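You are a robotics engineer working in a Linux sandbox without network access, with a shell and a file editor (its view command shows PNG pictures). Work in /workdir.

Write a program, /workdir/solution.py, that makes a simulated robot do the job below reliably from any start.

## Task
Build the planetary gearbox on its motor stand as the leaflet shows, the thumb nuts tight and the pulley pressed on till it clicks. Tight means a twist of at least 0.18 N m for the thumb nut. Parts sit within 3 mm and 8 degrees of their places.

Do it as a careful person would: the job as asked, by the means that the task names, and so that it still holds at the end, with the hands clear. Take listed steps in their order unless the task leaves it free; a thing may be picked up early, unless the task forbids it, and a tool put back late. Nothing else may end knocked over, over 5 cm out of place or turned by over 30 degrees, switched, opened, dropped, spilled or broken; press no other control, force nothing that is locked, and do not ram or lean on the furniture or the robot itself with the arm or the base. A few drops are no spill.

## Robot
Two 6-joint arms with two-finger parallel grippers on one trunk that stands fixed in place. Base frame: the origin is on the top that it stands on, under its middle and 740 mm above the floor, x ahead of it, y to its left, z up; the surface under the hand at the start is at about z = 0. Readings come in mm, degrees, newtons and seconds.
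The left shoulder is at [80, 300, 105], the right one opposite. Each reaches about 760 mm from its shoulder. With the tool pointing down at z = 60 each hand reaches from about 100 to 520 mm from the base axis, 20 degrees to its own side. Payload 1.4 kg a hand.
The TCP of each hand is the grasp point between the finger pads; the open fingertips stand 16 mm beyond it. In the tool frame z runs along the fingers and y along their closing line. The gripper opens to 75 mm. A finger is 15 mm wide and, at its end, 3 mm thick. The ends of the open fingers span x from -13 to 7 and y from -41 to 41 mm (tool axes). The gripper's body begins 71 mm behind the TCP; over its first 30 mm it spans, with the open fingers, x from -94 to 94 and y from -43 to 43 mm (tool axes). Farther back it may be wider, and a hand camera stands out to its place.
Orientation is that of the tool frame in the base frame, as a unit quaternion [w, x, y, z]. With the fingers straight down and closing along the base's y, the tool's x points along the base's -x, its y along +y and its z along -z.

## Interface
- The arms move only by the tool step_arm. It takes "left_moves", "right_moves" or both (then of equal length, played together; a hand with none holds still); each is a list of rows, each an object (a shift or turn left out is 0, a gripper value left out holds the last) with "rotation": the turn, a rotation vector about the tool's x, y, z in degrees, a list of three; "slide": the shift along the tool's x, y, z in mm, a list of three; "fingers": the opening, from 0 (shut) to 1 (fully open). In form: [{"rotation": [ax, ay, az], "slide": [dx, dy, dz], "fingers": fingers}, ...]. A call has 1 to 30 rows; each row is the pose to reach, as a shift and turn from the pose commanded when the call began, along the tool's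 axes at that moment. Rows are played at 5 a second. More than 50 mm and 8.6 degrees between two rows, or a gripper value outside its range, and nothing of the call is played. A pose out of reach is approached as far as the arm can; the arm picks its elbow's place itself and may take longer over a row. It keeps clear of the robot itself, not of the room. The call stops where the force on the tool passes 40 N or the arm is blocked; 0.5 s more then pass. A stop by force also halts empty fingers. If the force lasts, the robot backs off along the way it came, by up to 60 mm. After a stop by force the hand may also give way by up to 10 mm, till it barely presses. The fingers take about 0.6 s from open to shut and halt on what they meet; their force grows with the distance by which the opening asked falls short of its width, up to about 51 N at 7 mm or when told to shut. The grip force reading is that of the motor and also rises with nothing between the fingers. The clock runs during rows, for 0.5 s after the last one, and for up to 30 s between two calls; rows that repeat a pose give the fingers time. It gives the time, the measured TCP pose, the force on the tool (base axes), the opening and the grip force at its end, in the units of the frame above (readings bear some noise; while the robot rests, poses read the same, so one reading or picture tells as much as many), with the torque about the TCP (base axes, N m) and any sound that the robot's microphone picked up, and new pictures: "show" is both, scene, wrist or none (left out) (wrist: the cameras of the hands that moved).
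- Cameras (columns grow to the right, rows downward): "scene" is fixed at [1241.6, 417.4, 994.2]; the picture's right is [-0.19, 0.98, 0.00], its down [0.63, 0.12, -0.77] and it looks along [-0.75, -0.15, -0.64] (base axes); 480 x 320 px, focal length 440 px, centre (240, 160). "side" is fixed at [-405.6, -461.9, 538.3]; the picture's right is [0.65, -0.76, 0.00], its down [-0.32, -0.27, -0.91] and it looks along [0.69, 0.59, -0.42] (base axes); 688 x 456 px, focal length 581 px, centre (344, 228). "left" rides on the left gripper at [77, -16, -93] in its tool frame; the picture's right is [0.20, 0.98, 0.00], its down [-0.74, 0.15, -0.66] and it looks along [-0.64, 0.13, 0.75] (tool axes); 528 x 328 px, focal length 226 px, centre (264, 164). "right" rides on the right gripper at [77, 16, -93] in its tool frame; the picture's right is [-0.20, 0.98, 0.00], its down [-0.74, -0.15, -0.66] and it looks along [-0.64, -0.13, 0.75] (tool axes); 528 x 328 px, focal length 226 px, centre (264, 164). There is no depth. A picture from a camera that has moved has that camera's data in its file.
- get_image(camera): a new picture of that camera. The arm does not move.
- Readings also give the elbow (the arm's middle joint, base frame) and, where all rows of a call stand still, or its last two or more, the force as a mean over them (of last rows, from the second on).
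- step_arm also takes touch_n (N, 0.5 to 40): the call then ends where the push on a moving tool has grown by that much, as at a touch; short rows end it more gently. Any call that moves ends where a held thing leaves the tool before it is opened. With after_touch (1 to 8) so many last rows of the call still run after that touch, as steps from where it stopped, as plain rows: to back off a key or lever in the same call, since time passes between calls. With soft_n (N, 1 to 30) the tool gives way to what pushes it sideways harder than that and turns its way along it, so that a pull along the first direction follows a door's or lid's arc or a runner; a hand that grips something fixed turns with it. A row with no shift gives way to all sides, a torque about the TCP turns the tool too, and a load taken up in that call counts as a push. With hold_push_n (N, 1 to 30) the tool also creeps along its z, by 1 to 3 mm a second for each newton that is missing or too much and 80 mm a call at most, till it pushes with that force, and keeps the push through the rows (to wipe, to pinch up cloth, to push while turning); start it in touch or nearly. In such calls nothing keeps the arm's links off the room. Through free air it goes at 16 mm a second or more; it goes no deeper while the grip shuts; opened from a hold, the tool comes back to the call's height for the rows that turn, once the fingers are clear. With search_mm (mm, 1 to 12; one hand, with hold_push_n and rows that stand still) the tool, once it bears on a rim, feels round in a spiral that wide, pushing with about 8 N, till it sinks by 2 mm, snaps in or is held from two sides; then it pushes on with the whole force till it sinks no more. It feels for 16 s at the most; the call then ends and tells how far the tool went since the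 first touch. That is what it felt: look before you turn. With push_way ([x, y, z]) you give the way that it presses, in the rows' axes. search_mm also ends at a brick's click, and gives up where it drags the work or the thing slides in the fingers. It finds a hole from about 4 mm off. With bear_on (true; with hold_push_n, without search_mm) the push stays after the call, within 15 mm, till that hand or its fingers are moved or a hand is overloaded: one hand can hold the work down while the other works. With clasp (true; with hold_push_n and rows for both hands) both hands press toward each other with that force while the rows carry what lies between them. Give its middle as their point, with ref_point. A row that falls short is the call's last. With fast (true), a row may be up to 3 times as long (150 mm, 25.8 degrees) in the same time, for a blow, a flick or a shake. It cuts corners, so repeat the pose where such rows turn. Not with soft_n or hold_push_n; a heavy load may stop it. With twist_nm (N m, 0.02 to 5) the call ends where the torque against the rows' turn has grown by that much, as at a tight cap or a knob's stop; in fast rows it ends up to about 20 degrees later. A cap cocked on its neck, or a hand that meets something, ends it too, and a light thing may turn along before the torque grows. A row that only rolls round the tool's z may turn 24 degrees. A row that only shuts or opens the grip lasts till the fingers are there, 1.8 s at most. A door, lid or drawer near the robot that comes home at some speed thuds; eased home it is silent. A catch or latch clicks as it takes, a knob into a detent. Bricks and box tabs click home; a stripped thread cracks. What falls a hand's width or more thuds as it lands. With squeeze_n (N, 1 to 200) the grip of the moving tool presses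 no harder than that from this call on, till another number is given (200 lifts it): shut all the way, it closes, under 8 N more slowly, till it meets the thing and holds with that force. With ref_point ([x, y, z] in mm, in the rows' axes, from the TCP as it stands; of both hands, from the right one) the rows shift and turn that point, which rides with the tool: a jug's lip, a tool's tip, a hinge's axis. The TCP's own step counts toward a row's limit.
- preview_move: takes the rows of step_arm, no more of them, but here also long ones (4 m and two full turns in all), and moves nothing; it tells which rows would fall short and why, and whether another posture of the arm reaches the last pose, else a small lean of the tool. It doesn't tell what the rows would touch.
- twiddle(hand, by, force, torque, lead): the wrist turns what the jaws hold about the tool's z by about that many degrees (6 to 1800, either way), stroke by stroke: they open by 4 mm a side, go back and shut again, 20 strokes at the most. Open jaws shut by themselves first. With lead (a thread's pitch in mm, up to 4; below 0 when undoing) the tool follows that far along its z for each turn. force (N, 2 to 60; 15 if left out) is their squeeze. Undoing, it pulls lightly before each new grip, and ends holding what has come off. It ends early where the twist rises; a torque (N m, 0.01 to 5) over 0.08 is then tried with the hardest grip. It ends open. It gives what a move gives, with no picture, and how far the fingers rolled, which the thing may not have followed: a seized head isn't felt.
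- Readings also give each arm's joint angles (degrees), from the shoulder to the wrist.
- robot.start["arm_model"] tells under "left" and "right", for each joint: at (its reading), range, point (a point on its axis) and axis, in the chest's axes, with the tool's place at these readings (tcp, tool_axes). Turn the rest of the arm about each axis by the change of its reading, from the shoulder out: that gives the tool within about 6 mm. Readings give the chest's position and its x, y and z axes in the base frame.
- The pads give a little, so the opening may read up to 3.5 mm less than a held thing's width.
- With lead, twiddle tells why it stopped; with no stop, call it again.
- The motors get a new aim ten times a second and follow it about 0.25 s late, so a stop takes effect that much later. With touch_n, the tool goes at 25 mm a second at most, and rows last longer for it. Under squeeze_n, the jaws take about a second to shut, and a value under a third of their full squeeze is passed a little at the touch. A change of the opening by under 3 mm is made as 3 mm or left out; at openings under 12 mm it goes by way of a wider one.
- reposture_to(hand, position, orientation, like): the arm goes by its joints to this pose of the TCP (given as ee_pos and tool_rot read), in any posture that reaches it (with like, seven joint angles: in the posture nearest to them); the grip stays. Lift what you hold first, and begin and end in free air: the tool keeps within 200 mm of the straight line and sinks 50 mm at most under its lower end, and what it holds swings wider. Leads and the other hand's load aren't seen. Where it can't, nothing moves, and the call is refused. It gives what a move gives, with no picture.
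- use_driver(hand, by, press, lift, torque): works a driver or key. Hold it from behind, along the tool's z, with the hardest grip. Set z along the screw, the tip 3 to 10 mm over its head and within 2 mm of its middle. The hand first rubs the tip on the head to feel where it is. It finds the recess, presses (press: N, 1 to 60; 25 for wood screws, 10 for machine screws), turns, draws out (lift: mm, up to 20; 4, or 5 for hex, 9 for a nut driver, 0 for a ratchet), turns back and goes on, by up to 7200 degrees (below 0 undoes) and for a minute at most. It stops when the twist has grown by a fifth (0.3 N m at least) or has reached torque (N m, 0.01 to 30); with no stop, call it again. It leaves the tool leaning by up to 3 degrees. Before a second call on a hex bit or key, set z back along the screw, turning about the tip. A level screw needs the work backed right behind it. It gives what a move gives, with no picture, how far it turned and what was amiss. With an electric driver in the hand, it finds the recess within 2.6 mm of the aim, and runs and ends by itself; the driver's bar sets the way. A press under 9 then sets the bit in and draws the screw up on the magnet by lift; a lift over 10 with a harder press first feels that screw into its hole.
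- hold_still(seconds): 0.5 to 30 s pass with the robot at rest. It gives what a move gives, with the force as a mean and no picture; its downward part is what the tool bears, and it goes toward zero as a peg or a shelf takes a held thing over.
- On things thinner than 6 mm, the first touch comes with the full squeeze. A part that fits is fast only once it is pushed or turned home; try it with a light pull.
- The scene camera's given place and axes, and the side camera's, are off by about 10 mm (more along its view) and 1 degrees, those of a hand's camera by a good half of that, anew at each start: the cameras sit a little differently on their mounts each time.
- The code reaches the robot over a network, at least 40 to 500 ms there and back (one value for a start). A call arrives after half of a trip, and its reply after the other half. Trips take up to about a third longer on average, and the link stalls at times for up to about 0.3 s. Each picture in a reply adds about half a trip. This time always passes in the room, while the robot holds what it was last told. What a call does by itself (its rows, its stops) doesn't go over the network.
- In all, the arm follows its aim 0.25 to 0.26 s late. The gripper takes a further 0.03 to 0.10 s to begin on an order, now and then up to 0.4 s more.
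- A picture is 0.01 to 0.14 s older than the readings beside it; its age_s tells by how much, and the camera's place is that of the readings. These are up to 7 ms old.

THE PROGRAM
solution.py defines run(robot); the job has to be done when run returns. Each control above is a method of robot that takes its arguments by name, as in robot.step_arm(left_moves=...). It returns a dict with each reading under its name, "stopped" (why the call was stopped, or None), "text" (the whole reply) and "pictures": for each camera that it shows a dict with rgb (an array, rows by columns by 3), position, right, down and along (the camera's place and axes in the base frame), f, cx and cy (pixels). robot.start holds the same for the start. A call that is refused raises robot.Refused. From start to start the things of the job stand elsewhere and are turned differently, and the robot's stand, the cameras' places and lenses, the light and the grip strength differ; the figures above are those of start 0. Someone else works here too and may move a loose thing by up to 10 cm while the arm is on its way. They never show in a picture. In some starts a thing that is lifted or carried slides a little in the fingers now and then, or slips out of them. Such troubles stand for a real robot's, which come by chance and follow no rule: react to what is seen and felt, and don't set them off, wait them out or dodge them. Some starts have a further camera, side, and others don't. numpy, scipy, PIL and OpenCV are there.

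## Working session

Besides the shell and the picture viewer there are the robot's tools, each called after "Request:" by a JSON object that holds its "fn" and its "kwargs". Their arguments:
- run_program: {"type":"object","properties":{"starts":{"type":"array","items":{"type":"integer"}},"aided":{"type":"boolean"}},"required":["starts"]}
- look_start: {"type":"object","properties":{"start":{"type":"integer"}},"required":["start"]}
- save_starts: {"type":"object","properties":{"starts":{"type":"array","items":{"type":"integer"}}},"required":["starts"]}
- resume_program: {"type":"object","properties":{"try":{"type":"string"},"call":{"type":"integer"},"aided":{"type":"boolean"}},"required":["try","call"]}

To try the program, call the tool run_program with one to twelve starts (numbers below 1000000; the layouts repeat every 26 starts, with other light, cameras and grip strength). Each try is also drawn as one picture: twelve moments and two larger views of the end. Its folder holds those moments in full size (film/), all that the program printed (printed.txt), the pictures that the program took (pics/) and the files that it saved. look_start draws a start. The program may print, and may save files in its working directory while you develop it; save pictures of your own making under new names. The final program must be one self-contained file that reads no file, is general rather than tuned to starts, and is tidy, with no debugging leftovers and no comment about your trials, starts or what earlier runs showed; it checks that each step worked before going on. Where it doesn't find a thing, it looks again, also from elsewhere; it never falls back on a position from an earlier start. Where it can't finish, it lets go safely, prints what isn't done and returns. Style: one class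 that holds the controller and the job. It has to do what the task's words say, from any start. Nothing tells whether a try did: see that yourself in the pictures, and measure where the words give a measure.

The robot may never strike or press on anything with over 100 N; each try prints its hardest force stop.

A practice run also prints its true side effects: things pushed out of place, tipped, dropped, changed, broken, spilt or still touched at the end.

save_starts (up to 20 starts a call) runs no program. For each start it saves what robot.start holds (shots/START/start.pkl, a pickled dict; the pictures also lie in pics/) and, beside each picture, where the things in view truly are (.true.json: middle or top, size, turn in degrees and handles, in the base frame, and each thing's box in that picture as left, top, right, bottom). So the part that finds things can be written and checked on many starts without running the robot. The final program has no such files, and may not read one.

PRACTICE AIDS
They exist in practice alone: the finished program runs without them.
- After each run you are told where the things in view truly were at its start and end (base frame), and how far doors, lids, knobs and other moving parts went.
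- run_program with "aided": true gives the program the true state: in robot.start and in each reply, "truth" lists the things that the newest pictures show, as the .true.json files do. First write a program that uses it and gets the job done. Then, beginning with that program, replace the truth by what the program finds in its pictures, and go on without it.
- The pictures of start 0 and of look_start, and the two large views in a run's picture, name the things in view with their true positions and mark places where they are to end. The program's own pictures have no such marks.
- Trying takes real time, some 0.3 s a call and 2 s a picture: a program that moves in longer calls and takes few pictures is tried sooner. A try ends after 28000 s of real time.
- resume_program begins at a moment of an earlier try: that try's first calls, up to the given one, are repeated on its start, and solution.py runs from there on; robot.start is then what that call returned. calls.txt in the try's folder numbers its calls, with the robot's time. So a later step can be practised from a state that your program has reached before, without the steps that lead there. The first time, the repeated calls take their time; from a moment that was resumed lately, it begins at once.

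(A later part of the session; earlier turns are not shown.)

```bash
cd /workdir && cat src/j_nut.py src/k_run.py src/z_tail.py dev/devjob.py dev/tail_full.py dev/pack.py
```

```text
    # -- screwing a nut down

    def plan_strokes(self, seat):
        """The arm and grip that give the longest clockwise stroke round a nut on its stud."""
        hold, axis, plans = self.holds['nut'][0], self.where(seat.parent) @ seat.T, []
        for arm, tilt in itertools.product(self.arms, np.unique(hold.tilt)):
            grips = place(z=1, yaw=-5. * np.arange(72)) @ hold.T[hold.tilt == tilt][0]
            costs, qs = self.rate(arm, axis @ grips, (0, seat.release), hold.opening, seat.part)
            blocked = np.nonzero(np.tile(np.isinf(costs), 2))[0]
            i = np.diff(blocked).argmax()
            free = np.arange(blocked[i] + 2, blocked[i + 1] - 1) % 72
            if len(free) > 12 and np.isfinite(self.rate(arm, axis @ grips[free[[len(free) // 2]]], (28,), hold.opening)[0]):
                plans.append(Record(arm=arm, seat=seat, grip=grips[free[0]], span=5. * (len(free) - 1), qs=qs[free],
                                    tilt=tilt, opening=hold.opening, drift=np.zeros((2, 3))))
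        if not plans:
            raise RuntimeError('no hand has room to turn the nut')
        return max(plans, key=lambda plan: plan.span - 2 * abs(plan.tilt - 10) + 20 * (plan.arm is self.active))

    def round_nut(self, plan, angles):
        """The tool's poses at the nut, so many degrees into the stroke."""
        seat = plan.seat
        return self.where(seat.parent) @ seat.T @ place(z=seat.release, yaw=-angles) @ plan.grip

    def stroke(self, plan, start, end):
        """Joint angles for a quick turn round the nut that make up for friction and for what earlier ones missed by."""
        count = int(abs(end - start) / 24) + 2
        angles = start + (end - start) * np.clip((np.arange(1, count + 1) - 0.5) / (count - 1), 0, 1)
        drift = np.c_[1 - angles / plan.span, angles / plan.span] @ plan.drift
        path = self.joints(plan.arm, place(*-drift.T) @ self.round_nut(plan, angles),
                           plan.qs[np.round(angles / 5).astype(int)])[0]
        return path + FRICTION * np.tanh(np.gradient(path, axis=0) / 0.15)

    def check_stroke(self, plan, angle):
        """Looks at the nut from between the open fingers and notes how far the hand has drifted off it."""
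        arm, nut = plan.arm, plan.seat.part
        self.look(arm)
        if nut.misses > 3:
            raise RuntimeError('the nut is not seen on its stud')
        point = inv(plan.grip)[:, 3]
        miss = ((self.where(arm) - self.round_nut(plan, angle)) @ point)[:3]
        self.trace('stroke %d %s' % (angle, miss.round(1)))
        plan.drift[int(angle > 0)] += np.clip(0.6 * miss, -3, 3)

    def run_down(self, plan, degrees):
        """Spins the nut with a grip so light that it slips once the nut is down."""
        arm, seat, angle = plan.arm, plan.seat, plan.span / 2
        light = self.holds['nut'][0].width - 2.5
        while degrees > 0:
            self.play(arm, self.stroke(plan, angle, 0), plan.opening, fast=True)
            self.check_stroke(plan, 0)
            path = self.stroke(plan, 0, plan.span)
            path = np.vstack([self.aimed(arm), path, path[-1], path[-1]])
            if not self.play(arm, path, [light] * (len(path) - 1) + [plan.opening], fast=True):
                raise RuntimeError('the stroke round the nut was stopped: %s' % self.reply['stopped'])
            angle, degrees = plan.span, degrees - (plan.span - 5)
            seat.release = max(seat.release - PITCH * plan.span / 360, 0)
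            seat.part.T = seat.T @ place(z=seat.release)
            self.reset(seat.part, spread(0.3, 0.3, 0.7, 0.3, 0.3, 0.01))
            self.loosen(self.stand, 0.7, 0.7, 0, 0, 0, 0.7)
            self.check_stroke(plan, angle)
        self.play(arm, self.stroke(plan, angle, plan.span / 2), plan.opening, fast=True)

    def tighten(self, plan):
        """Grips hard, leans on the nut so that the stand stays put, and turns it in steps; gives the twist felt."""
        arm, first = plan.arm, plan.span / 2 - 27
        self.glide(arm, self.round_nut(plan, first), speed=12, calm=8)
        self.fingers(arm, 0)
        push, axis = self.pushing(arm, 16), self.where(plan.seat.parent) @ plan.seat.T
        goals = axis @ place(yaw=-6. * np.arange(10)) @ inv(axis) @ self.where(arm)
        path, twists = self.joints(arm, goals, arm.q)[0] + push, [0.]
        self.play(arm, np.array([arm.q + push / 2, path[0]]))
        for q in path[1:]:
            ran = self.play(arm, q[None])
            twists.append(self.reply[arm.side + '_moment'][2])
            if not ran or np.mean(twists[-2:]) > 2 * TIGHT or (len(twists) > 5 and max(twists) < TIGHT):
                break
        self.trace('twists %s' % twists)
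        self.play(arm, np.array([(self.aimed(arm) + arm.q) / 2, arm.q, arm.q]), [0, 0, plan.opening])
        self.loosen(self.stand, 1, 1, 0, 0, 0, 3)
        self.look(arm)
        return np.convolve(twists, (0.5, 0.5)).max()

    def screw(self, seat):
        """Runs the nut down its stud and tightens it."""
        plan = self.plan_strokes(seat)
        arm = plan.arm
        self.trace('strokes %s tilt %d span %d' % (arm.side, plan.tilt, plan.span))
        goal = self.round_nut(plan, plan.span / 2)
        self.go(arm, place(z=28 - seat.release) @ goal, plan.qs[len(plan.qs) // 2], plan.opening)
        self.look(arm)
        self.glide(arm, self.round_nut(plan, plan.span / 2))
        for _ in range(4):
            self.run_down(plan, 360 * seat.release / PITCH + 100)
            if self.tighten(plan) > 1.5 * TIGHT:
                return self.raise_by(arm, 28)
        raise RuntimeError('the nut does not get tight')

    # -- the whole job

    def next_seat(self):
        kind, base, at, height, turn, entry = LEAFLET[len(self.built) - 1]
        parent, release = self.built[base], RELEASE.get(kind, 0.)
        if kind in ('planet', 'carrier'):
            turn += wrap(yaw_of(self.stand.T) - yaw_of(self.where(parent)), self.shapes[kind].period)
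        return Record(kind=kind, parent=parent, T=place(*at, height, turn), entry=entry, release=release,
                      lifts=(release * (kind != 'pulley'), entry + HOVER), detour=8., failed_grips=[], part=None, placed=False,
                      clicked=False)

    def install(self, seat):
        """One attempt at a step of the leaflet, going on from where the last one ended."""
        if not seat.placed:
            self.insert(next((arm for arm in self.arms if arm.load), None) or self.fetch(seat), seat)
        if seat.kind == 'nut':
            self.screw(seat)
        elif seat.kind == 'bearing' and self.misfit(seat.part, seat)[2] > 1.2:
            self.push_home(seat)
        elif seat.kind == 'pulley' and not seat.clicked:
            self.push_home(seat)
            if not seat.clicked:
                raise RuntimeError('the pulley has not clicked')
        miss = self.misfit(seat.part, seat)
        if length(miss[:3]) > 2.5 or length(miss[3:5]) > 0.06:
            seat.placed = seat.kind in ('nut', 'bearing', 'pulley')
            raise RuntimeError('the %s does not sit in its place' % seat.kind)
        self.assume(seat.parent, seat.part, seat.T, 0.2, 0.2, 1, 0.2, 0.2, 90)
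        self.built.append(seat.part)

    def recover(self, seat, attempt):
        """Gets the hand clear of whatever it met, and takes stock."""
        arm = self.active
        part = arm.load
        if part and arm.width < arm.grip_width - 5:
            self.forget(part)
            arm.load = part = None
            self.searched[:], self.spent = 0, set()
        if not part:
            self.fingers(arm, arm.width + 12)
        self.raise_by(arm, 30)
        self.look(arm)
        if part and attempt % 2:
            self.set_aside(arm, seat)

    def build(self):
        self.wake()
        self.survey()
        while len(self.built) <= len(LEAFLET):
            self.do_step()

    def do_step(self):
        seat = self.next_seat()
        for attempt in range(7):
            try:
                if attempt:
                    self.recover(seat, attempt - 1)
                return self.install(seat)
            except (RuntimeError, self.robot.Refused) as trouble:
                print('Step %d: %s.' % (len(self.built), trouble))
        raise RuntimeError('the %s could not be fitted' % seat.kind)

    def withdraw(self):
        """Leaves both hands empty and drawn in."""
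        for arm in self.arms:
            self.travel(arm, self.drawn_in(arm, arm.q[0]))

    def run(self):
        try:
            self.build()
            print('The gearbox is built.')
        except (RuntimeError, self.robot.Refused) as trouble:
            print('Stopped: %s. Not done: %s.' % (trouble, ', '.join(step[0] for step in LEAFLET[max(len(self.built) - 1, 0):])))
        self.withdraw()


def run(robot):
    Job(robot).run()
import lib, pickle, time, os, traceback, json
from lib import *
np.set_printoptions(precision=2, suppress=True, linewidth=170)
DEG=np.array([1,1,1,57.3,57.3,57.3])
TRUE={'geared carrier plate':('geared plate',7.5),'gearbox cover':('cover',6.5),'thumb nut':('nut',0),'planet carrier':('carrier',7.5),'planet gear':('planet',0),'gearbox motor stand':('stand',10.5),'ring gear':('ring',6.5),'ball bearing':('bearing',0),'sun gear':('sun',0),'output plate':('output plate',7.5)}
def truth_parts(tr):
    out=[]
    for t in tr:
        n,off=TRUE.get(t['name'],('pulley',0)); T=place(*t['centre'][:2],t['foot_top_z'][0],t['yaw']+(180 if n in('ring','cover','stand') else 15 if n=='planet' else 0))
        out.append((n,T@place(-off),t['tilt']))
    return out
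class Spy:
    def __init__(s,robot): s.r=robot; s.start=robot.start; s.Refused=getattr(robot,'Refused',Exception); s.n=0; s.truth=robot.start.get('truth'); s.t=0; s.wait=0; s.tape=os.path.exists('/workdir/dev/TAPE')
    def __getattr__(s,name):
        def f(**k):
            t0=time.time(); r=getattr(s.r,name)(**k); s.n+=1; s.wait+=time.time()-t0
            open('tape.pkl','ab').write(pickle.dumps((s.n,name,k,r))) if s.tape else 0; s.t=r.get('time_s',s.t); s.truth=r.get('truth') or s.truth
            if r.get('pictures'): s.pic=list(r['pictures'].values())[0]
            odd={a:b for a,b in r.items() if b and 'allow a turn' not in a and not a.startswith(('left_','right_','chest','time_s','text','pictures','truth'))}
            if odd: print('   #%d t=%.0f'%(s.n,s.t),name,odd)
            return r
        return f
class Dev(Job):
    looks=0; verbose=False; keep=True
    def __init__(s,robot,state=None):
        spy=Spy(robot)
        if state is None: Job.__init__(s,spy)
        else:
            s.robot=spy; s.shapes={k:build_shape(v) for k,v in catalogue().items()}
            s.holds={k:holds_of(v) for k,v in s.shapes.items()}
            d=pickle.load(open(state,'rb')); spy.n=d.pop('calls'); s.__dict__.update(d)
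            for p in s.parts: p.shape=s.shapes[p.kind]
            s.__dict__.setdefault('heard',''); s.__dict__.setdefault('node_count',1000); s.__dict__.setdefault('active',s.arms[0])
    def dump(s):
        if getattr(s,'part_now',None) not in s.parts: s.part_now=None
        for p in s.parts: p.shape=None
        try: return pickle.dumps({**{k:v for k,v in s.__dict__.items() if k not in('robot','shapes','holds')},'calls':s.robot.n})
        finally:
            for p in s.parts: p.shape=s.shapes[p.kind]
    def checkpoint(s,tag):
        open('ck_%s.pkl'%tag,'wb').write(s.dump()); print('== %s call %d t=%.0f real %.0f cpu %.0f'%(tag,s.robot.n,s.robot.t,s.robot.wait,time.process_time()),flush=True)
    def picture(s,arm):
        v=Job.picture(s,arm); v.rgb=s.robot.pic['rgb']; return v
    def accept(s,view,part,fit):
        view.fits[part.slot]=fit; Job.accept(s,view,part,fit)
    def look(s,arm,view=None):
        view=view or s.picture(arm); s.looks+=1
        kinds={p.slot:p.kind for p in s.parts}
        seen=Job.look(s,arm,view); kinds.update({p.slot:p.kind for p in s.parts})
        im=cv2.resize(np.uint8(255*(np.clip(getattr(view,'rgb',view.image),0,255)[:,:,::-1]/255.)**0.75),None,fx=2,fy=2,interpolation=cv2.INTER_CUBIC); txt=[]
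        for k,f in view.fits.items():
            if f:
                for x,y in (project(view,apply(f.T,f.points[::2]))+0.5)*2-0.5: cv2.circle(im,(int(x*16),int(y*16)),10,(255,0,255) if f.good else (0,0,255),-1,cv2.LINE_AA,4)
                txt.append((f,kinds.get(k,'?')))
        im=cv2.rotate(im,cv2.ROTATE_180)
        for f,k in txt:
            x,y=np.array(im.shape[1::-1])-2*project(view,f.T[:3,3]); cv2.putText(im,'%s %.2f %.0f'%(k[:4],f.score,f.surprise),(int(x),int(y)+30),0,0.5,(255,255,255) if f.good else (0,0,255),1)
        cv2.putText(im,'%d %s'%(s.looks,arm.side),(5,25),0,0.9,(0,255,255),2)
        os.makedirs('look',exist_ok=True); cv2.imwrite('look/%03d.jpg'%s.looks,im)
        bad=['%s %.2f c%.2f s%.0f e%.1f x%.1f'%(k,f.score,f.coloured,f.surprise,f.exposed,f.scale) for f,k in txt if not f.good and (s.verbose or f.scale>0.9)]
        if s.verbose: print(' look',s.looks,arm.side[0],arm.q.round(),' '.join('%s%.0f'%(k[:2],100*f.score) for f,k in txt if f.good),'BAD' if bad else '',bad or '')
        elif bad: print('   look',s.looks,'BAD',bad)
        return seen
    def report(s):
        tr=truth_parts(s.robot.truth or []); out=[]
        for p in s.parts:
            W=s.where(p); c=[(length(T[:2,3]-W[:2,3]),T) for n,T,_ in tr if n==p.kind]
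            d,T=min(c,key=lambda x:x[0]) if c else (99,None)
            out.append('%s(%d,%d)'%(p.kind[:4],*W[:2,3])+('' if d>60 else '[%.0f %s]'%(d,'%.0f'%wrap(yaw_of(W)-yaw_of(T),p.shape.period) if p.turn_known else '-')))
        print(len(s.parts),' '.join(sorted(out)))

    def trace(s,tag,v=None):
        print('    #%d'%s.robot.n,tag,'' if v is None else v*DEG)
    def grasp(s,plan):
        print('  grasp',plan.part.kind,plan.arm.side,'at',plan.part.T[:2,3].round(),'cost %.1f'%plan.cost,'tilt %.0f'%tilt_of(plan.T@DOWN),'direct',plan.direct,'q',plan.arm.q.round())
        Job.grasp(s,plan); print('    width %.1f'%plan.arm.grip_width,'inhand',gap(inv(plan.T),plan.part.T)*DEG)
    def true_stack(s):
        tr=truth_parts(s.robot.truth or []); st=[T for n,T,_ in tr if n=='stand']
        if st:
            out=[]
            for n,T,tilt in tr:
                D=inv(st[0])@T
                if n!='stand' and length(D[:2,3])<70: out.append('%s(%.1f %.1f %.1f y%.0f t%.0f)'%(n[:4],*D[:3,3],wrap(yaw_of(D),s.shapes[n].period or 1),tilt))
            print('  TRUE stand',st[0][:2,3],yaw_of(st[0]).round(1),' '.join(out))
    def do_step(s):
        Job.do_step(s); s.true_stack(); s.checkpoint('%02d'%(len(s.built)-1))
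    def install(s,seat):
        s.seat_now=seat
        try: Job.install(s,seat)
        except RuntimeError:
            s.fails=getattr(s,'fails',0)+1; s.true_stack(); s.checkpoint('fail%d'%s.fails)
            if time.time()-getattr(s,'t0',1e18)>8500: traceback.print_exc(file=sys.stdout,limit=-1); raise TimeoutError
            raise

    def true_misfit(s,part,seat):
        tr=truth_parts(s.robot.truth or [])
        def near(p):
            W=s.where(p); c=[T for n,T,_ in tr if n==p.kind]
            if not c: return None
            T=min(c,key=lambda T:length(T[:3,3]-W[:3,3]))
            if length(T[:3,3]-W[:3,3])>25: return None
            per=p.shape.period or 0.001; d=yaw_of(W)-yaw_of(T)
            return T@place(yaw=d-wrap(d,per))
        A,B=near(seat.parent),near(part)
        return None if A is None or B is None else (gap(A@seat.T,B)*DEG)[[0,1,2,5]]
    def bring(s,arm,seat):
        s.seat_now=seat; s.part_now=arm.load; Job.bring(s,arm,seat)
    def trace(s,tag,v=None):
        t=s.true_misfit(s.part_now,s.seat_now) if tag in('line up','seen','free','pushed') else None
        if tag.startswith(('stroke ','twists')): t=[(x['centre'],x['yaw'],x['tilt']) for x in s.robot.truth or [] if 'stand' in x['name'] or ('nut' in x['name'] and length(x['centre']-s.where(s.part_now)[:3,3])<25)]
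        print('    #%d'%s.robot.n,tag,'' if v is None else v*DEG,'' if t is None or len(t)==0 else 'true %s'%t,flush=True)
def tape(run):
    f=open('/workdir/runs/%s/tape.pkl'%run,'rb'); out=[]
    while True:
        try: out.append(pickle.load(f))
        except EOFError: return out

def resume(robot,table):
    st=int(os.getcwd().split('start')[-1])
    if st in table:
        j=Dev(robot,'/workdir/runs/%03d_start%d/ck_%s.pkl'%(table[st][0],st,table[st][1]))
        if not hasattr(j,'built'): j.built=[j.stand]+[p for p in j.parts if p.parent is j.stand]
    else:
        j=Dev(robot); j.wake(); j.survey(); j.report(); j.checkpoint('survey')
    return j
def run(robot):
    j=Dev(robot); j.t0=time.time()
    try:
        j.wake(); j.survey(); j.report(); j.checkpoint('survey')
        while len(j.built)<=19 and time.time()-j.t0<LIMIT: j.do_step()
        j.withdraw()
    except Exception: traceback.print_exc(file=sys.stdout,limit=-3); j.checkpoint('end')
    j.true_stack(); print('END built',len(j.built)-1,'real %.0f'%(time.time()-j.t0))
LIMIT=7500
"""pack.py TAILFILE: solution.py = sources + dev layer + tail"""
import sys,glob,re
src=''.join(open(f).read() for f in sorted(glob.glob('/workdir/src/[a-y]_*.py')))
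dev=open('/workdir/dev/devjob.py').read().replace('import lib, ','import sys, ').replace('from lib import *\n','')
open('/workdir/solution.py','w').write(src+'\n'+dev+'\n'+open(sys.argv[1]).read())
```

```bash
cd /workdir && cat dev/body.py dev/bodyfit.py dev/mock.py dev/gamma.py dev/errs.py; nproc; free -m; ls runs | tail -20
```

```text
import sys; sys.path.insert(0,'/workdir/dev')
from devjob import *
import re
class R: 
    start={}; Refused=Exception
def load(run,st,tag): return Dev(R(),'/workdir/runs/%03d_start%d/ck_%s.pkl'%(run,st,tag))
def data(st,run=33):
    j=load(run,st,'probe'); arm=j.arms[st%2]; P=pickle.load(open('/workdir/runs/%03d_start%d/probe.pkl'%(run,st),'rb'))
    free,pairs=[],[]
    for op,path,text,oq in P:
        m=re.search(r'fall short: row ([\d, ]+) \(row (\d+): ([^;]*);',text)
        n=int(m.group(2))-1 if m else len(path)
        free+=[(op,*q) for q in path[4:n]]
        if m and 'body' in m.group(3) and 'joint' not in m.group(3) and n>5: pairs.append((op,*path[n-1],*path[n]))
    return j,arm,np.array(free),np.array(pairs)
if __name__=='__main__':
  for st in 0,1:
    j,arm,free,pairs=data(st); print(len(free),len(pairs))
    def dist(q,op):
        c,r=j.arm_spheres(arm,q); f=finger_spheres(round(op))[::3]; c=np.concatenate([c,apply(j.tool(arm,q),f[:,:3])],1); r=np.r_[r,f[:,3]]
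        fx=j.fixed_spheres(arm); d=length(c[:,5:,None]-fx[:,:3])-r[5:,None]-fx[:,3]
        d2=length(c[:,10:,None]-c[:,None,:4])-r[10:,None]-32
        return np.c_[d[:,:,:3].min((1,2)),d[:,:,3:3+len(MAST)].min((1,2)),d[:,:,3+len(MAST):].min((1,2)),d2.min((1,2))]
    for op in 14,47,75:
        p=pairs[pairs[:,0]==op]; D=dist((p[:,1:7]+p[:,7:])/2,op)
        for k,name in enumerate(('own','mast','other','upper')):
            i=D.argmin(1)==k
            if i.any(): print(op,name,i.sum(),np.percentile(D[i,k],[0,5,25,50,75,95,100]).round())
import sys; sys.path.insert(0,'/workdir/dev')
from body import *
F,Y,OP,SG=[],[],[],[]
rng=np.random.default_rng(0)
for st in 0,2,1,5:
    j,arm,free,pairs=data(st); s=1 if st%2==0 else -1
    # canonical link frames: origin at the joint, axes as at q=0
    free=free[rng.random(len(free))<0.25]
    for rows,lab in (free,2),(pairs[:,:7],1),(pairs[:,[0,7,8,9,10,11,12]],-1):
        q=rows[:,1:]; L=chain(arm,q); T=L[:,5]@arm.home; L0=chain(arm,np.array([0,0,90,0,90,0.])); 
        def frame(k,p): return L[:,k]@inv(L0[k])@place(*apply(L0[k],p[None])[0])
        fr=np.stack([T,np.broadcast_to(arm.foot,T.shape),frame(0,np.r_[arm.pivots[0,:2],0]),frame(1,arm.pivots[1]),np.broadcast_to(np.eye(4),T.shape),frame(3,arm.pivots[3]),frame(2,arm.pivots[2])],1)
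        F.append(fr); Y.append(np.full(len(q),lab)); OP.append(rows[:,0]); SG.append(np.full(len(q),s))
    print(st,arm.foot[:3,3],apply(L0[1],arm.pivots[2][None])-apply(L0[1],arm.pivots[1][None]),apply(L0[3],arm.pivots[4][None])-apply(L0[3],arm.pivots[3][None]),apply(L0[2],arm.pivots[3][None])-apply(L0[2],arm.pivots[2][None]))
F,Y,OP,SG=map(np.concatenate,(F,Y,OP,SG))
# moving spheres: kind 0 plain, 1 mirrored with the arm's side, 2 finger pair, 3 pair
M=np.array([[-44,0,-140,40],[-44,0,-100,40],[-44,25,-82,30],[77,-16,-93,25],[40,-8,-110,15],[-3,4,8,10],[-15,8,-20,15],[-35,12,-48,22],[-44,0,-180,40],[70,-16,-120,15]],float); K=[0,0,3,1,1,2,2,2,0,1]
C=np.array([[0,-75,30,0,75,30,40],[0,0,30,0,0,70,45],[20,-30,105,20,30,105,45],[0,0,0,0,0,264,40],[0,0,10,0,0,40,50],[0,0,70,-170,0,640,15]],float); B=[1,1,2,3,4,4]
ex=[(m,sg) for m in range(len(M)) for sg in ((1,-1) if K[m]>=2 else (1,))]; em=np.array([e[0] for e in ex]); es=np.array([e[1] for e in ex]); ek=np.array(K)[em]
REL=np.stack([inv(F[:,b])@F[:,0] for b in B],1)
def model(i,grad=False):
    sy=np.where(ek==1,SG[i,None],es); c=np.broadcast_to(M[em,:3],(len(i),len(em),3)).copy(); c[...,1]=(c[...,1]+(ek==2)*OP[i,None]/2)*sy
    x=apply(REL[i],c[:,None]); a,b=C[:,None,:3],C[:,None,3:6]; t=np.clip(((x-a)*(b-a)).sum(-1)/((b-a)**2).sum(-1),0,1); v=x-a-t[...,None]*(b-a)
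    d=length(v)-C[:,None,6]-M[em,3]
    if not grad: return d
    return d,unit(v),t,sy
mM,vM,mC,vC=0*M,0*M,0*C,0*C
bd=np.nonzero(Y!=2)[0]; fr=np.nonzero(Y==2)[0]
for it in range(3000):
    i=np.r_[rng.choice(bd,500),rng.choice(fr,200)]; d,n,t,sy=model(i,True); tau=4*(1-it/3000)+0.7
    w=np.exp(-(d-d.min((1,2),keepdims=True))/tau); w/=w.sum((1,2),keepdims=True); f=d.min((1,2)); y=np.sign(Y[i])
    g=-y/(1+np.exp(np.clip(y*f/1.5,-30,30)))*np.where(y<0,1.5,1); w=w*g[:,None,None]
    gC=np.c_[-(w[...,None]*n*(1-t[...,None])).sum((0,2)),-(w[...,None]*n*t[...,None]).sum((0,2)),-w.sum((0,2))]
    nl=np.einsum('nkab,nkma->nkmb',REL[i][...,:3,:3],n); gm=(w[...,None]*nl).sum(1); gm[...,1]*=sy
    gM=np.zeros_like(M); np.add.at(gM,em,np.c_[gm.sum(0),-w.sum((0,1))]); gM[np.array(K)==0,1]=0
    for P,G,m,v in (M,gM,mM,vM),(C,gC,mC,vC):
        m+=0.1*(G-m); v+=0.01*(G*G-v); P-=0.6*(1-it/3100)*m/(np.sqrt(v/(1-0.99**(it+1)))+0.05)
d=model(np.arange(len(Y))); f=d.min((1,2))
print('blocked',np.percentile(f[Y<0],[1,50,90,95,99,99.8,100]),'\nfree at boundary',np.percentile(f[Y==1],[0,1,5,10,50]),'\nfree',np.percentile(f[Y==2],[0,0.1,1,5]))
print(M.round()); print(C.round()); k=d[Y<0].reshape((Y<0).sum(),-1).argmin(1); H=np.zeros((len(C),len(M)),int); np.add.at(H,(k//len(em),em[k%len(em)]),1); print(H)
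for i in np.nonzero((Y<0)&(f>5))[0][:25]: k=d[i].argmin(); print('%.0f'%f[i],k//len(em),em[k%len(em)],OP[i],SG[i],F[i,0,:3,3].round(),tilt_of(F[i,0]@DOWN).round())
import sys; sys.path.insert(0,'/workdir/dev')
from devjob import *
import glob
from scipy.spatial import ConvexHull
def layout(st):
    seen=[]
    for f in glob.glob('/workdir/shots/%d/pics/*.true.json'%st):
        for t in json.load(open(f))['things']:
            if t['name']!='leaflet' and not any(t['name']==u['name'] and t['centre']==u['centre'] for u in seen): seen.append(t)
    return truth_parts(seen)
class Robot:
    class Refused(Exception): pass
    def __init__(s,st):
        s.start=pickle.load(open('/workdir/shots/%d/start.pkl'%st,'rb')); s.r={k:v for k,v in s.start.items() if k not in('pictures','arm_model')}; s.t=0; s.n=0
    def step_arm(s,**k):
        j=s.j; r=dict(s.r); s.n+=1
        for a in j.arms:
            rows=k.get(a.side+'_moves')
            if not rows: continue
            assert len(rows)<=30; s.t+=0.2*len(rows)+0.9
            T0=a.command; prev=T0; q=a.q
            for row in rows:
                T=T0@pose(np.r_[row['slide'],np.radians(row['rotation'])]); g=gap(prev,T); prev=T; m=3 if k.get('fast') else 1
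                assert length(g[:3])<=50*m and np.degrees(length(g[3:]))<=8.6*m
                q=solve_joints(a,T,q,a.low-12,a.high+5,rounds=2)[0]
            if s.stuck: T=a.read; q=a.q
            x,y,z,w=Rotation.from_matrix(T[:3,:3]).as_quat(); r[a.side+'_ee_pos']=T[:3,3]; r[a.side+'_tool_rot']=[w,x,y,z]
            r[a.side+'_joint angles']=np.r_[q[:2],0,q[2:]]; r[a.side+'_moment']=[0,0,0.4]
            if 'fingers' in rows[-1]: r[a.side+'_width']=max(rows[-1]['fingers']*75,s.grip if rows[-1]['fingers']==0 else 0)
        r['stopped']=None; r['heard']='snap' if s.stuck else None; s.r=r; return r
    grip=0; stuck=False
class Mock(Job):
    def look(s,arm,view=None): return list(s.parts)
    def trace(s,tag,v=None):
        if tag.startswith('strokes'): s.log.append(tag[8:])
    def grasp(s,plan):
        s.robot.grip=plan.hold.width-1; s.log.append('%s:%s%d%s%s'%(plan.part.kind[:4],plan.arm.side[0],plan.hold.tilt[np.argmin(length(gap(plan.T,plan.hold.T)))],'' if plan.direct else '*','(%.0f)'%plan.cost if plan.cost>12 else '')); Job.grasp(s,plan)
    def press(s,arm,goal):
        s.glide(arm,goal); s.robot.stuck=True
        try: return Job.press(s,arm,goal)
        finally: s.robot.stuck=False; arm.command=arm.read
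    def tighten(s,plan):
        p=s.pushing; s.pushing=lambda a,f:np.zeros(6)
        try: return Job.tighten(s,plan)
        finally: del s.pushing
    def look_elsewhere(s,*a,**k): return False
    def sink(s,arm,seat):
        Job.sink(s,arm,seat); s.glide(arm,s.over(arm,seat,seat.release),free=False)
    def push_home(s,seat):
        Job.push_home(s,seat)
def make(st,seed=0):
    rb=Robot(st); j=Mock(rb); rb.j=j; j.log=[]; L=layout(st); rng=np.random.default_rng(seed+st)
    for n,T,_ in L:
        p=j.add_part(n,T,None,(.1,.1,.05,.05,.05,.1))
        if n=='stand': j.stand=p
    pts=np.array([T[:2,3] for _,T,_ in L]+[a.foot[:2,3] for a in j.arms]); H=ConvexHull(pts).equations
    d=(GRID[...,:2]@H[:,:2].T+H[:,2]).max(-1); j.off_mat=d-110; j.mat=j.off_mat<0; j.sharpness[:]=1
    for kind,shape in j.shapes.items():
        while len(j.loose(kind))<shape.count:
            c=GRID[d<10]; c=c[rng.integers(len(c))]
            if all(length(c-p.T[:3,3])>p.shape.radius+shape.radius+35 for p in j.parts) and length(c)>100 and 110<min(length(c-a.foot[:3,3]) for a in j.arms)<620: j.add_part(kind,place(*c),None,(.1,.1,.05,.05,.05,.1))
    for a in j.arms: j.play(a,j.steps_between(a,a.q,j.drawn_in(a,a.q[0]),20,5),14)
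    j.built=[j.stand]; return j
if __name__=='__main__':
    for st in map(int,sys.argv[1:]):
        t0=time.time(); j=make(st)
        try:
            while len(j.built)<=19: j.do_step()
            j.withdraw()
        except Exception as e: traceback.print_exc(file=sys.stdout,limit=-2) if not isinstance(e,RuntimeError) else print('FAILED',e)
        print('== layout',st,'built',len(j.built)-1,'sim %.0f calls %d cpu %.0f'%(j.robot.t,j.robot.n,time.time()-t0),' '.join(j.log),flush=True)
import sys; sys.path.insert(0,'/workdir/dev')
from body import *
import glob
def picture(run,st,n):
    D='/workdir/runs/%03d_start%d/'%(run,st); calls=[int(l.split()[0]) for l in open(D+'calls.txt') if 'get_image' in l]
    if n not in calls: return None,None
    f=sorted(glob.glob(D+'pics/*.png'),key=lambda p:int(os.path.basename(p).split('_')[0]))[4+calls.index(n):]
    d=json.load(open(f[0][:-3]+'json')); d['rgb']=cv2.imread(f[0])[:,:,::-1]; return d,f[0][:-4].split('_')[-1]
if __name__=='__main__':
  for st in map(int,sys.argv[1:]):
    res={}
    for k in range(1,15):
        if not os.path.exists('/workdir/runs/032_start%d/ck_%02d.pkl'%(st,k)): continue
        j=load(32,st,'%02d'%k); d,side=picture(32,st,j.robot.n)
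        if d is None: continue
        arm=j.arms[side=='right']
        for p in j.built[1:]:
            kind,base,at,h,turn,e=LEAFLET[j.built.index(p)-1]; p.T=place(*at,h+0.2*(kind=='planet'),yaw_of(p.T))
        for g in 1,1.5,2.2:
            v=make_view(d); v.arm=arm; mask_hand(v,arm.mount,arm.width); v.labels,_=colour_labels(v,arm.mat_colour)
            lin=cv2.GaussianBlur(np.float32(150*(d['rgb']/150.)**g/g**0.5),(0,0),0.6)
            out={}
            for p in j.built:
                f=j.match(v,p)
                if not f or f.exposed<0.45 or f.score<0.4: continue
                sh=p.shape; T0=j.relation(arm,p)[0]; bl=j.blockers(v,p,T0); i=contour(sh,f.T); i=i[unhidden(v,f.T,sh.points[i],[(sh,f.T)]+bl)]
                keep=v.image; v.image=lin
                ff=fit_edges(v,f.T,sh.points[i],sh.ways[i],sh.weights[i],T0,np.diag(1/spread(5,5,5,.1,.1,3)),(1.1,0.8,0.8)); v.image=keep
                c=np.array([[0,0,sh.height/2]]); out[p.number]=(p.kind,100*(length(apply(ff.T,c))/length(apply(T0,c))-1)[0])
            for kind,e in out.values(): res.setdefault((kind,g),[]).append(e)
    print(st,' | '.join('%s %s'%(kind[:4],' '.join('%.1f'%np.mean(res[kind,g]) for g in (1,1.5,2.2))+' sd '+' '.join('%.1f'%np.std(res[kind,g]) for g in (1,2.2))) for kind in j.shapes if (kind,1) in res),flush=True)
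import re,sys,glob,numpy as np
np.set_printoptions(precision=1,suppress=True,linewidth=200)
for d in sorted(glob.glob('/workdir/runs/%s_start*'%sys.argv[1])):
    cur=None; out=[]; E=[]; nl=nw=0
    for l in open(d+'/printed.txt'):
        m=re.match(r'  grasp (\w+).* tilt (\d+)',l)
        if m: cur=m.group(1)[:4]+m.group(2)
        nw+='wriggle' in l
        m=re.search(r'line up \[(.*?)\] true \[(.*?)\]',l); nl+='line up' in l
        if m: a,b=np.fromstring(m.group(1),sep=' '),np.fromstring(m.group(2),sep=' '); E.append(a[:3]-b[:3])
        if re.match(r'== \d',l):
            if E: e=np.mean(E,0); out.append('%s(%.1f %.1f|%d,%d)'%(cur,np.hypot(*e[:2]),e[2],nl,nw))
            E=[]; nl=nw=0
    print(d[-7:],' '.join(out))
2
               total        used        free      shared  buff/cache   available
Mem:            3984         244        3821          13          84        3740
Swap:              0           0           0
024_start1
025_start1
026_start1
027_start1
028_start1
029_start1
030_start1
031_start1
032_start0
032_start14
032_start16
032_start2
032_start24
032_start3
032_start6
032_start8
033_start0
033_start1
033_start2
033_start5
```

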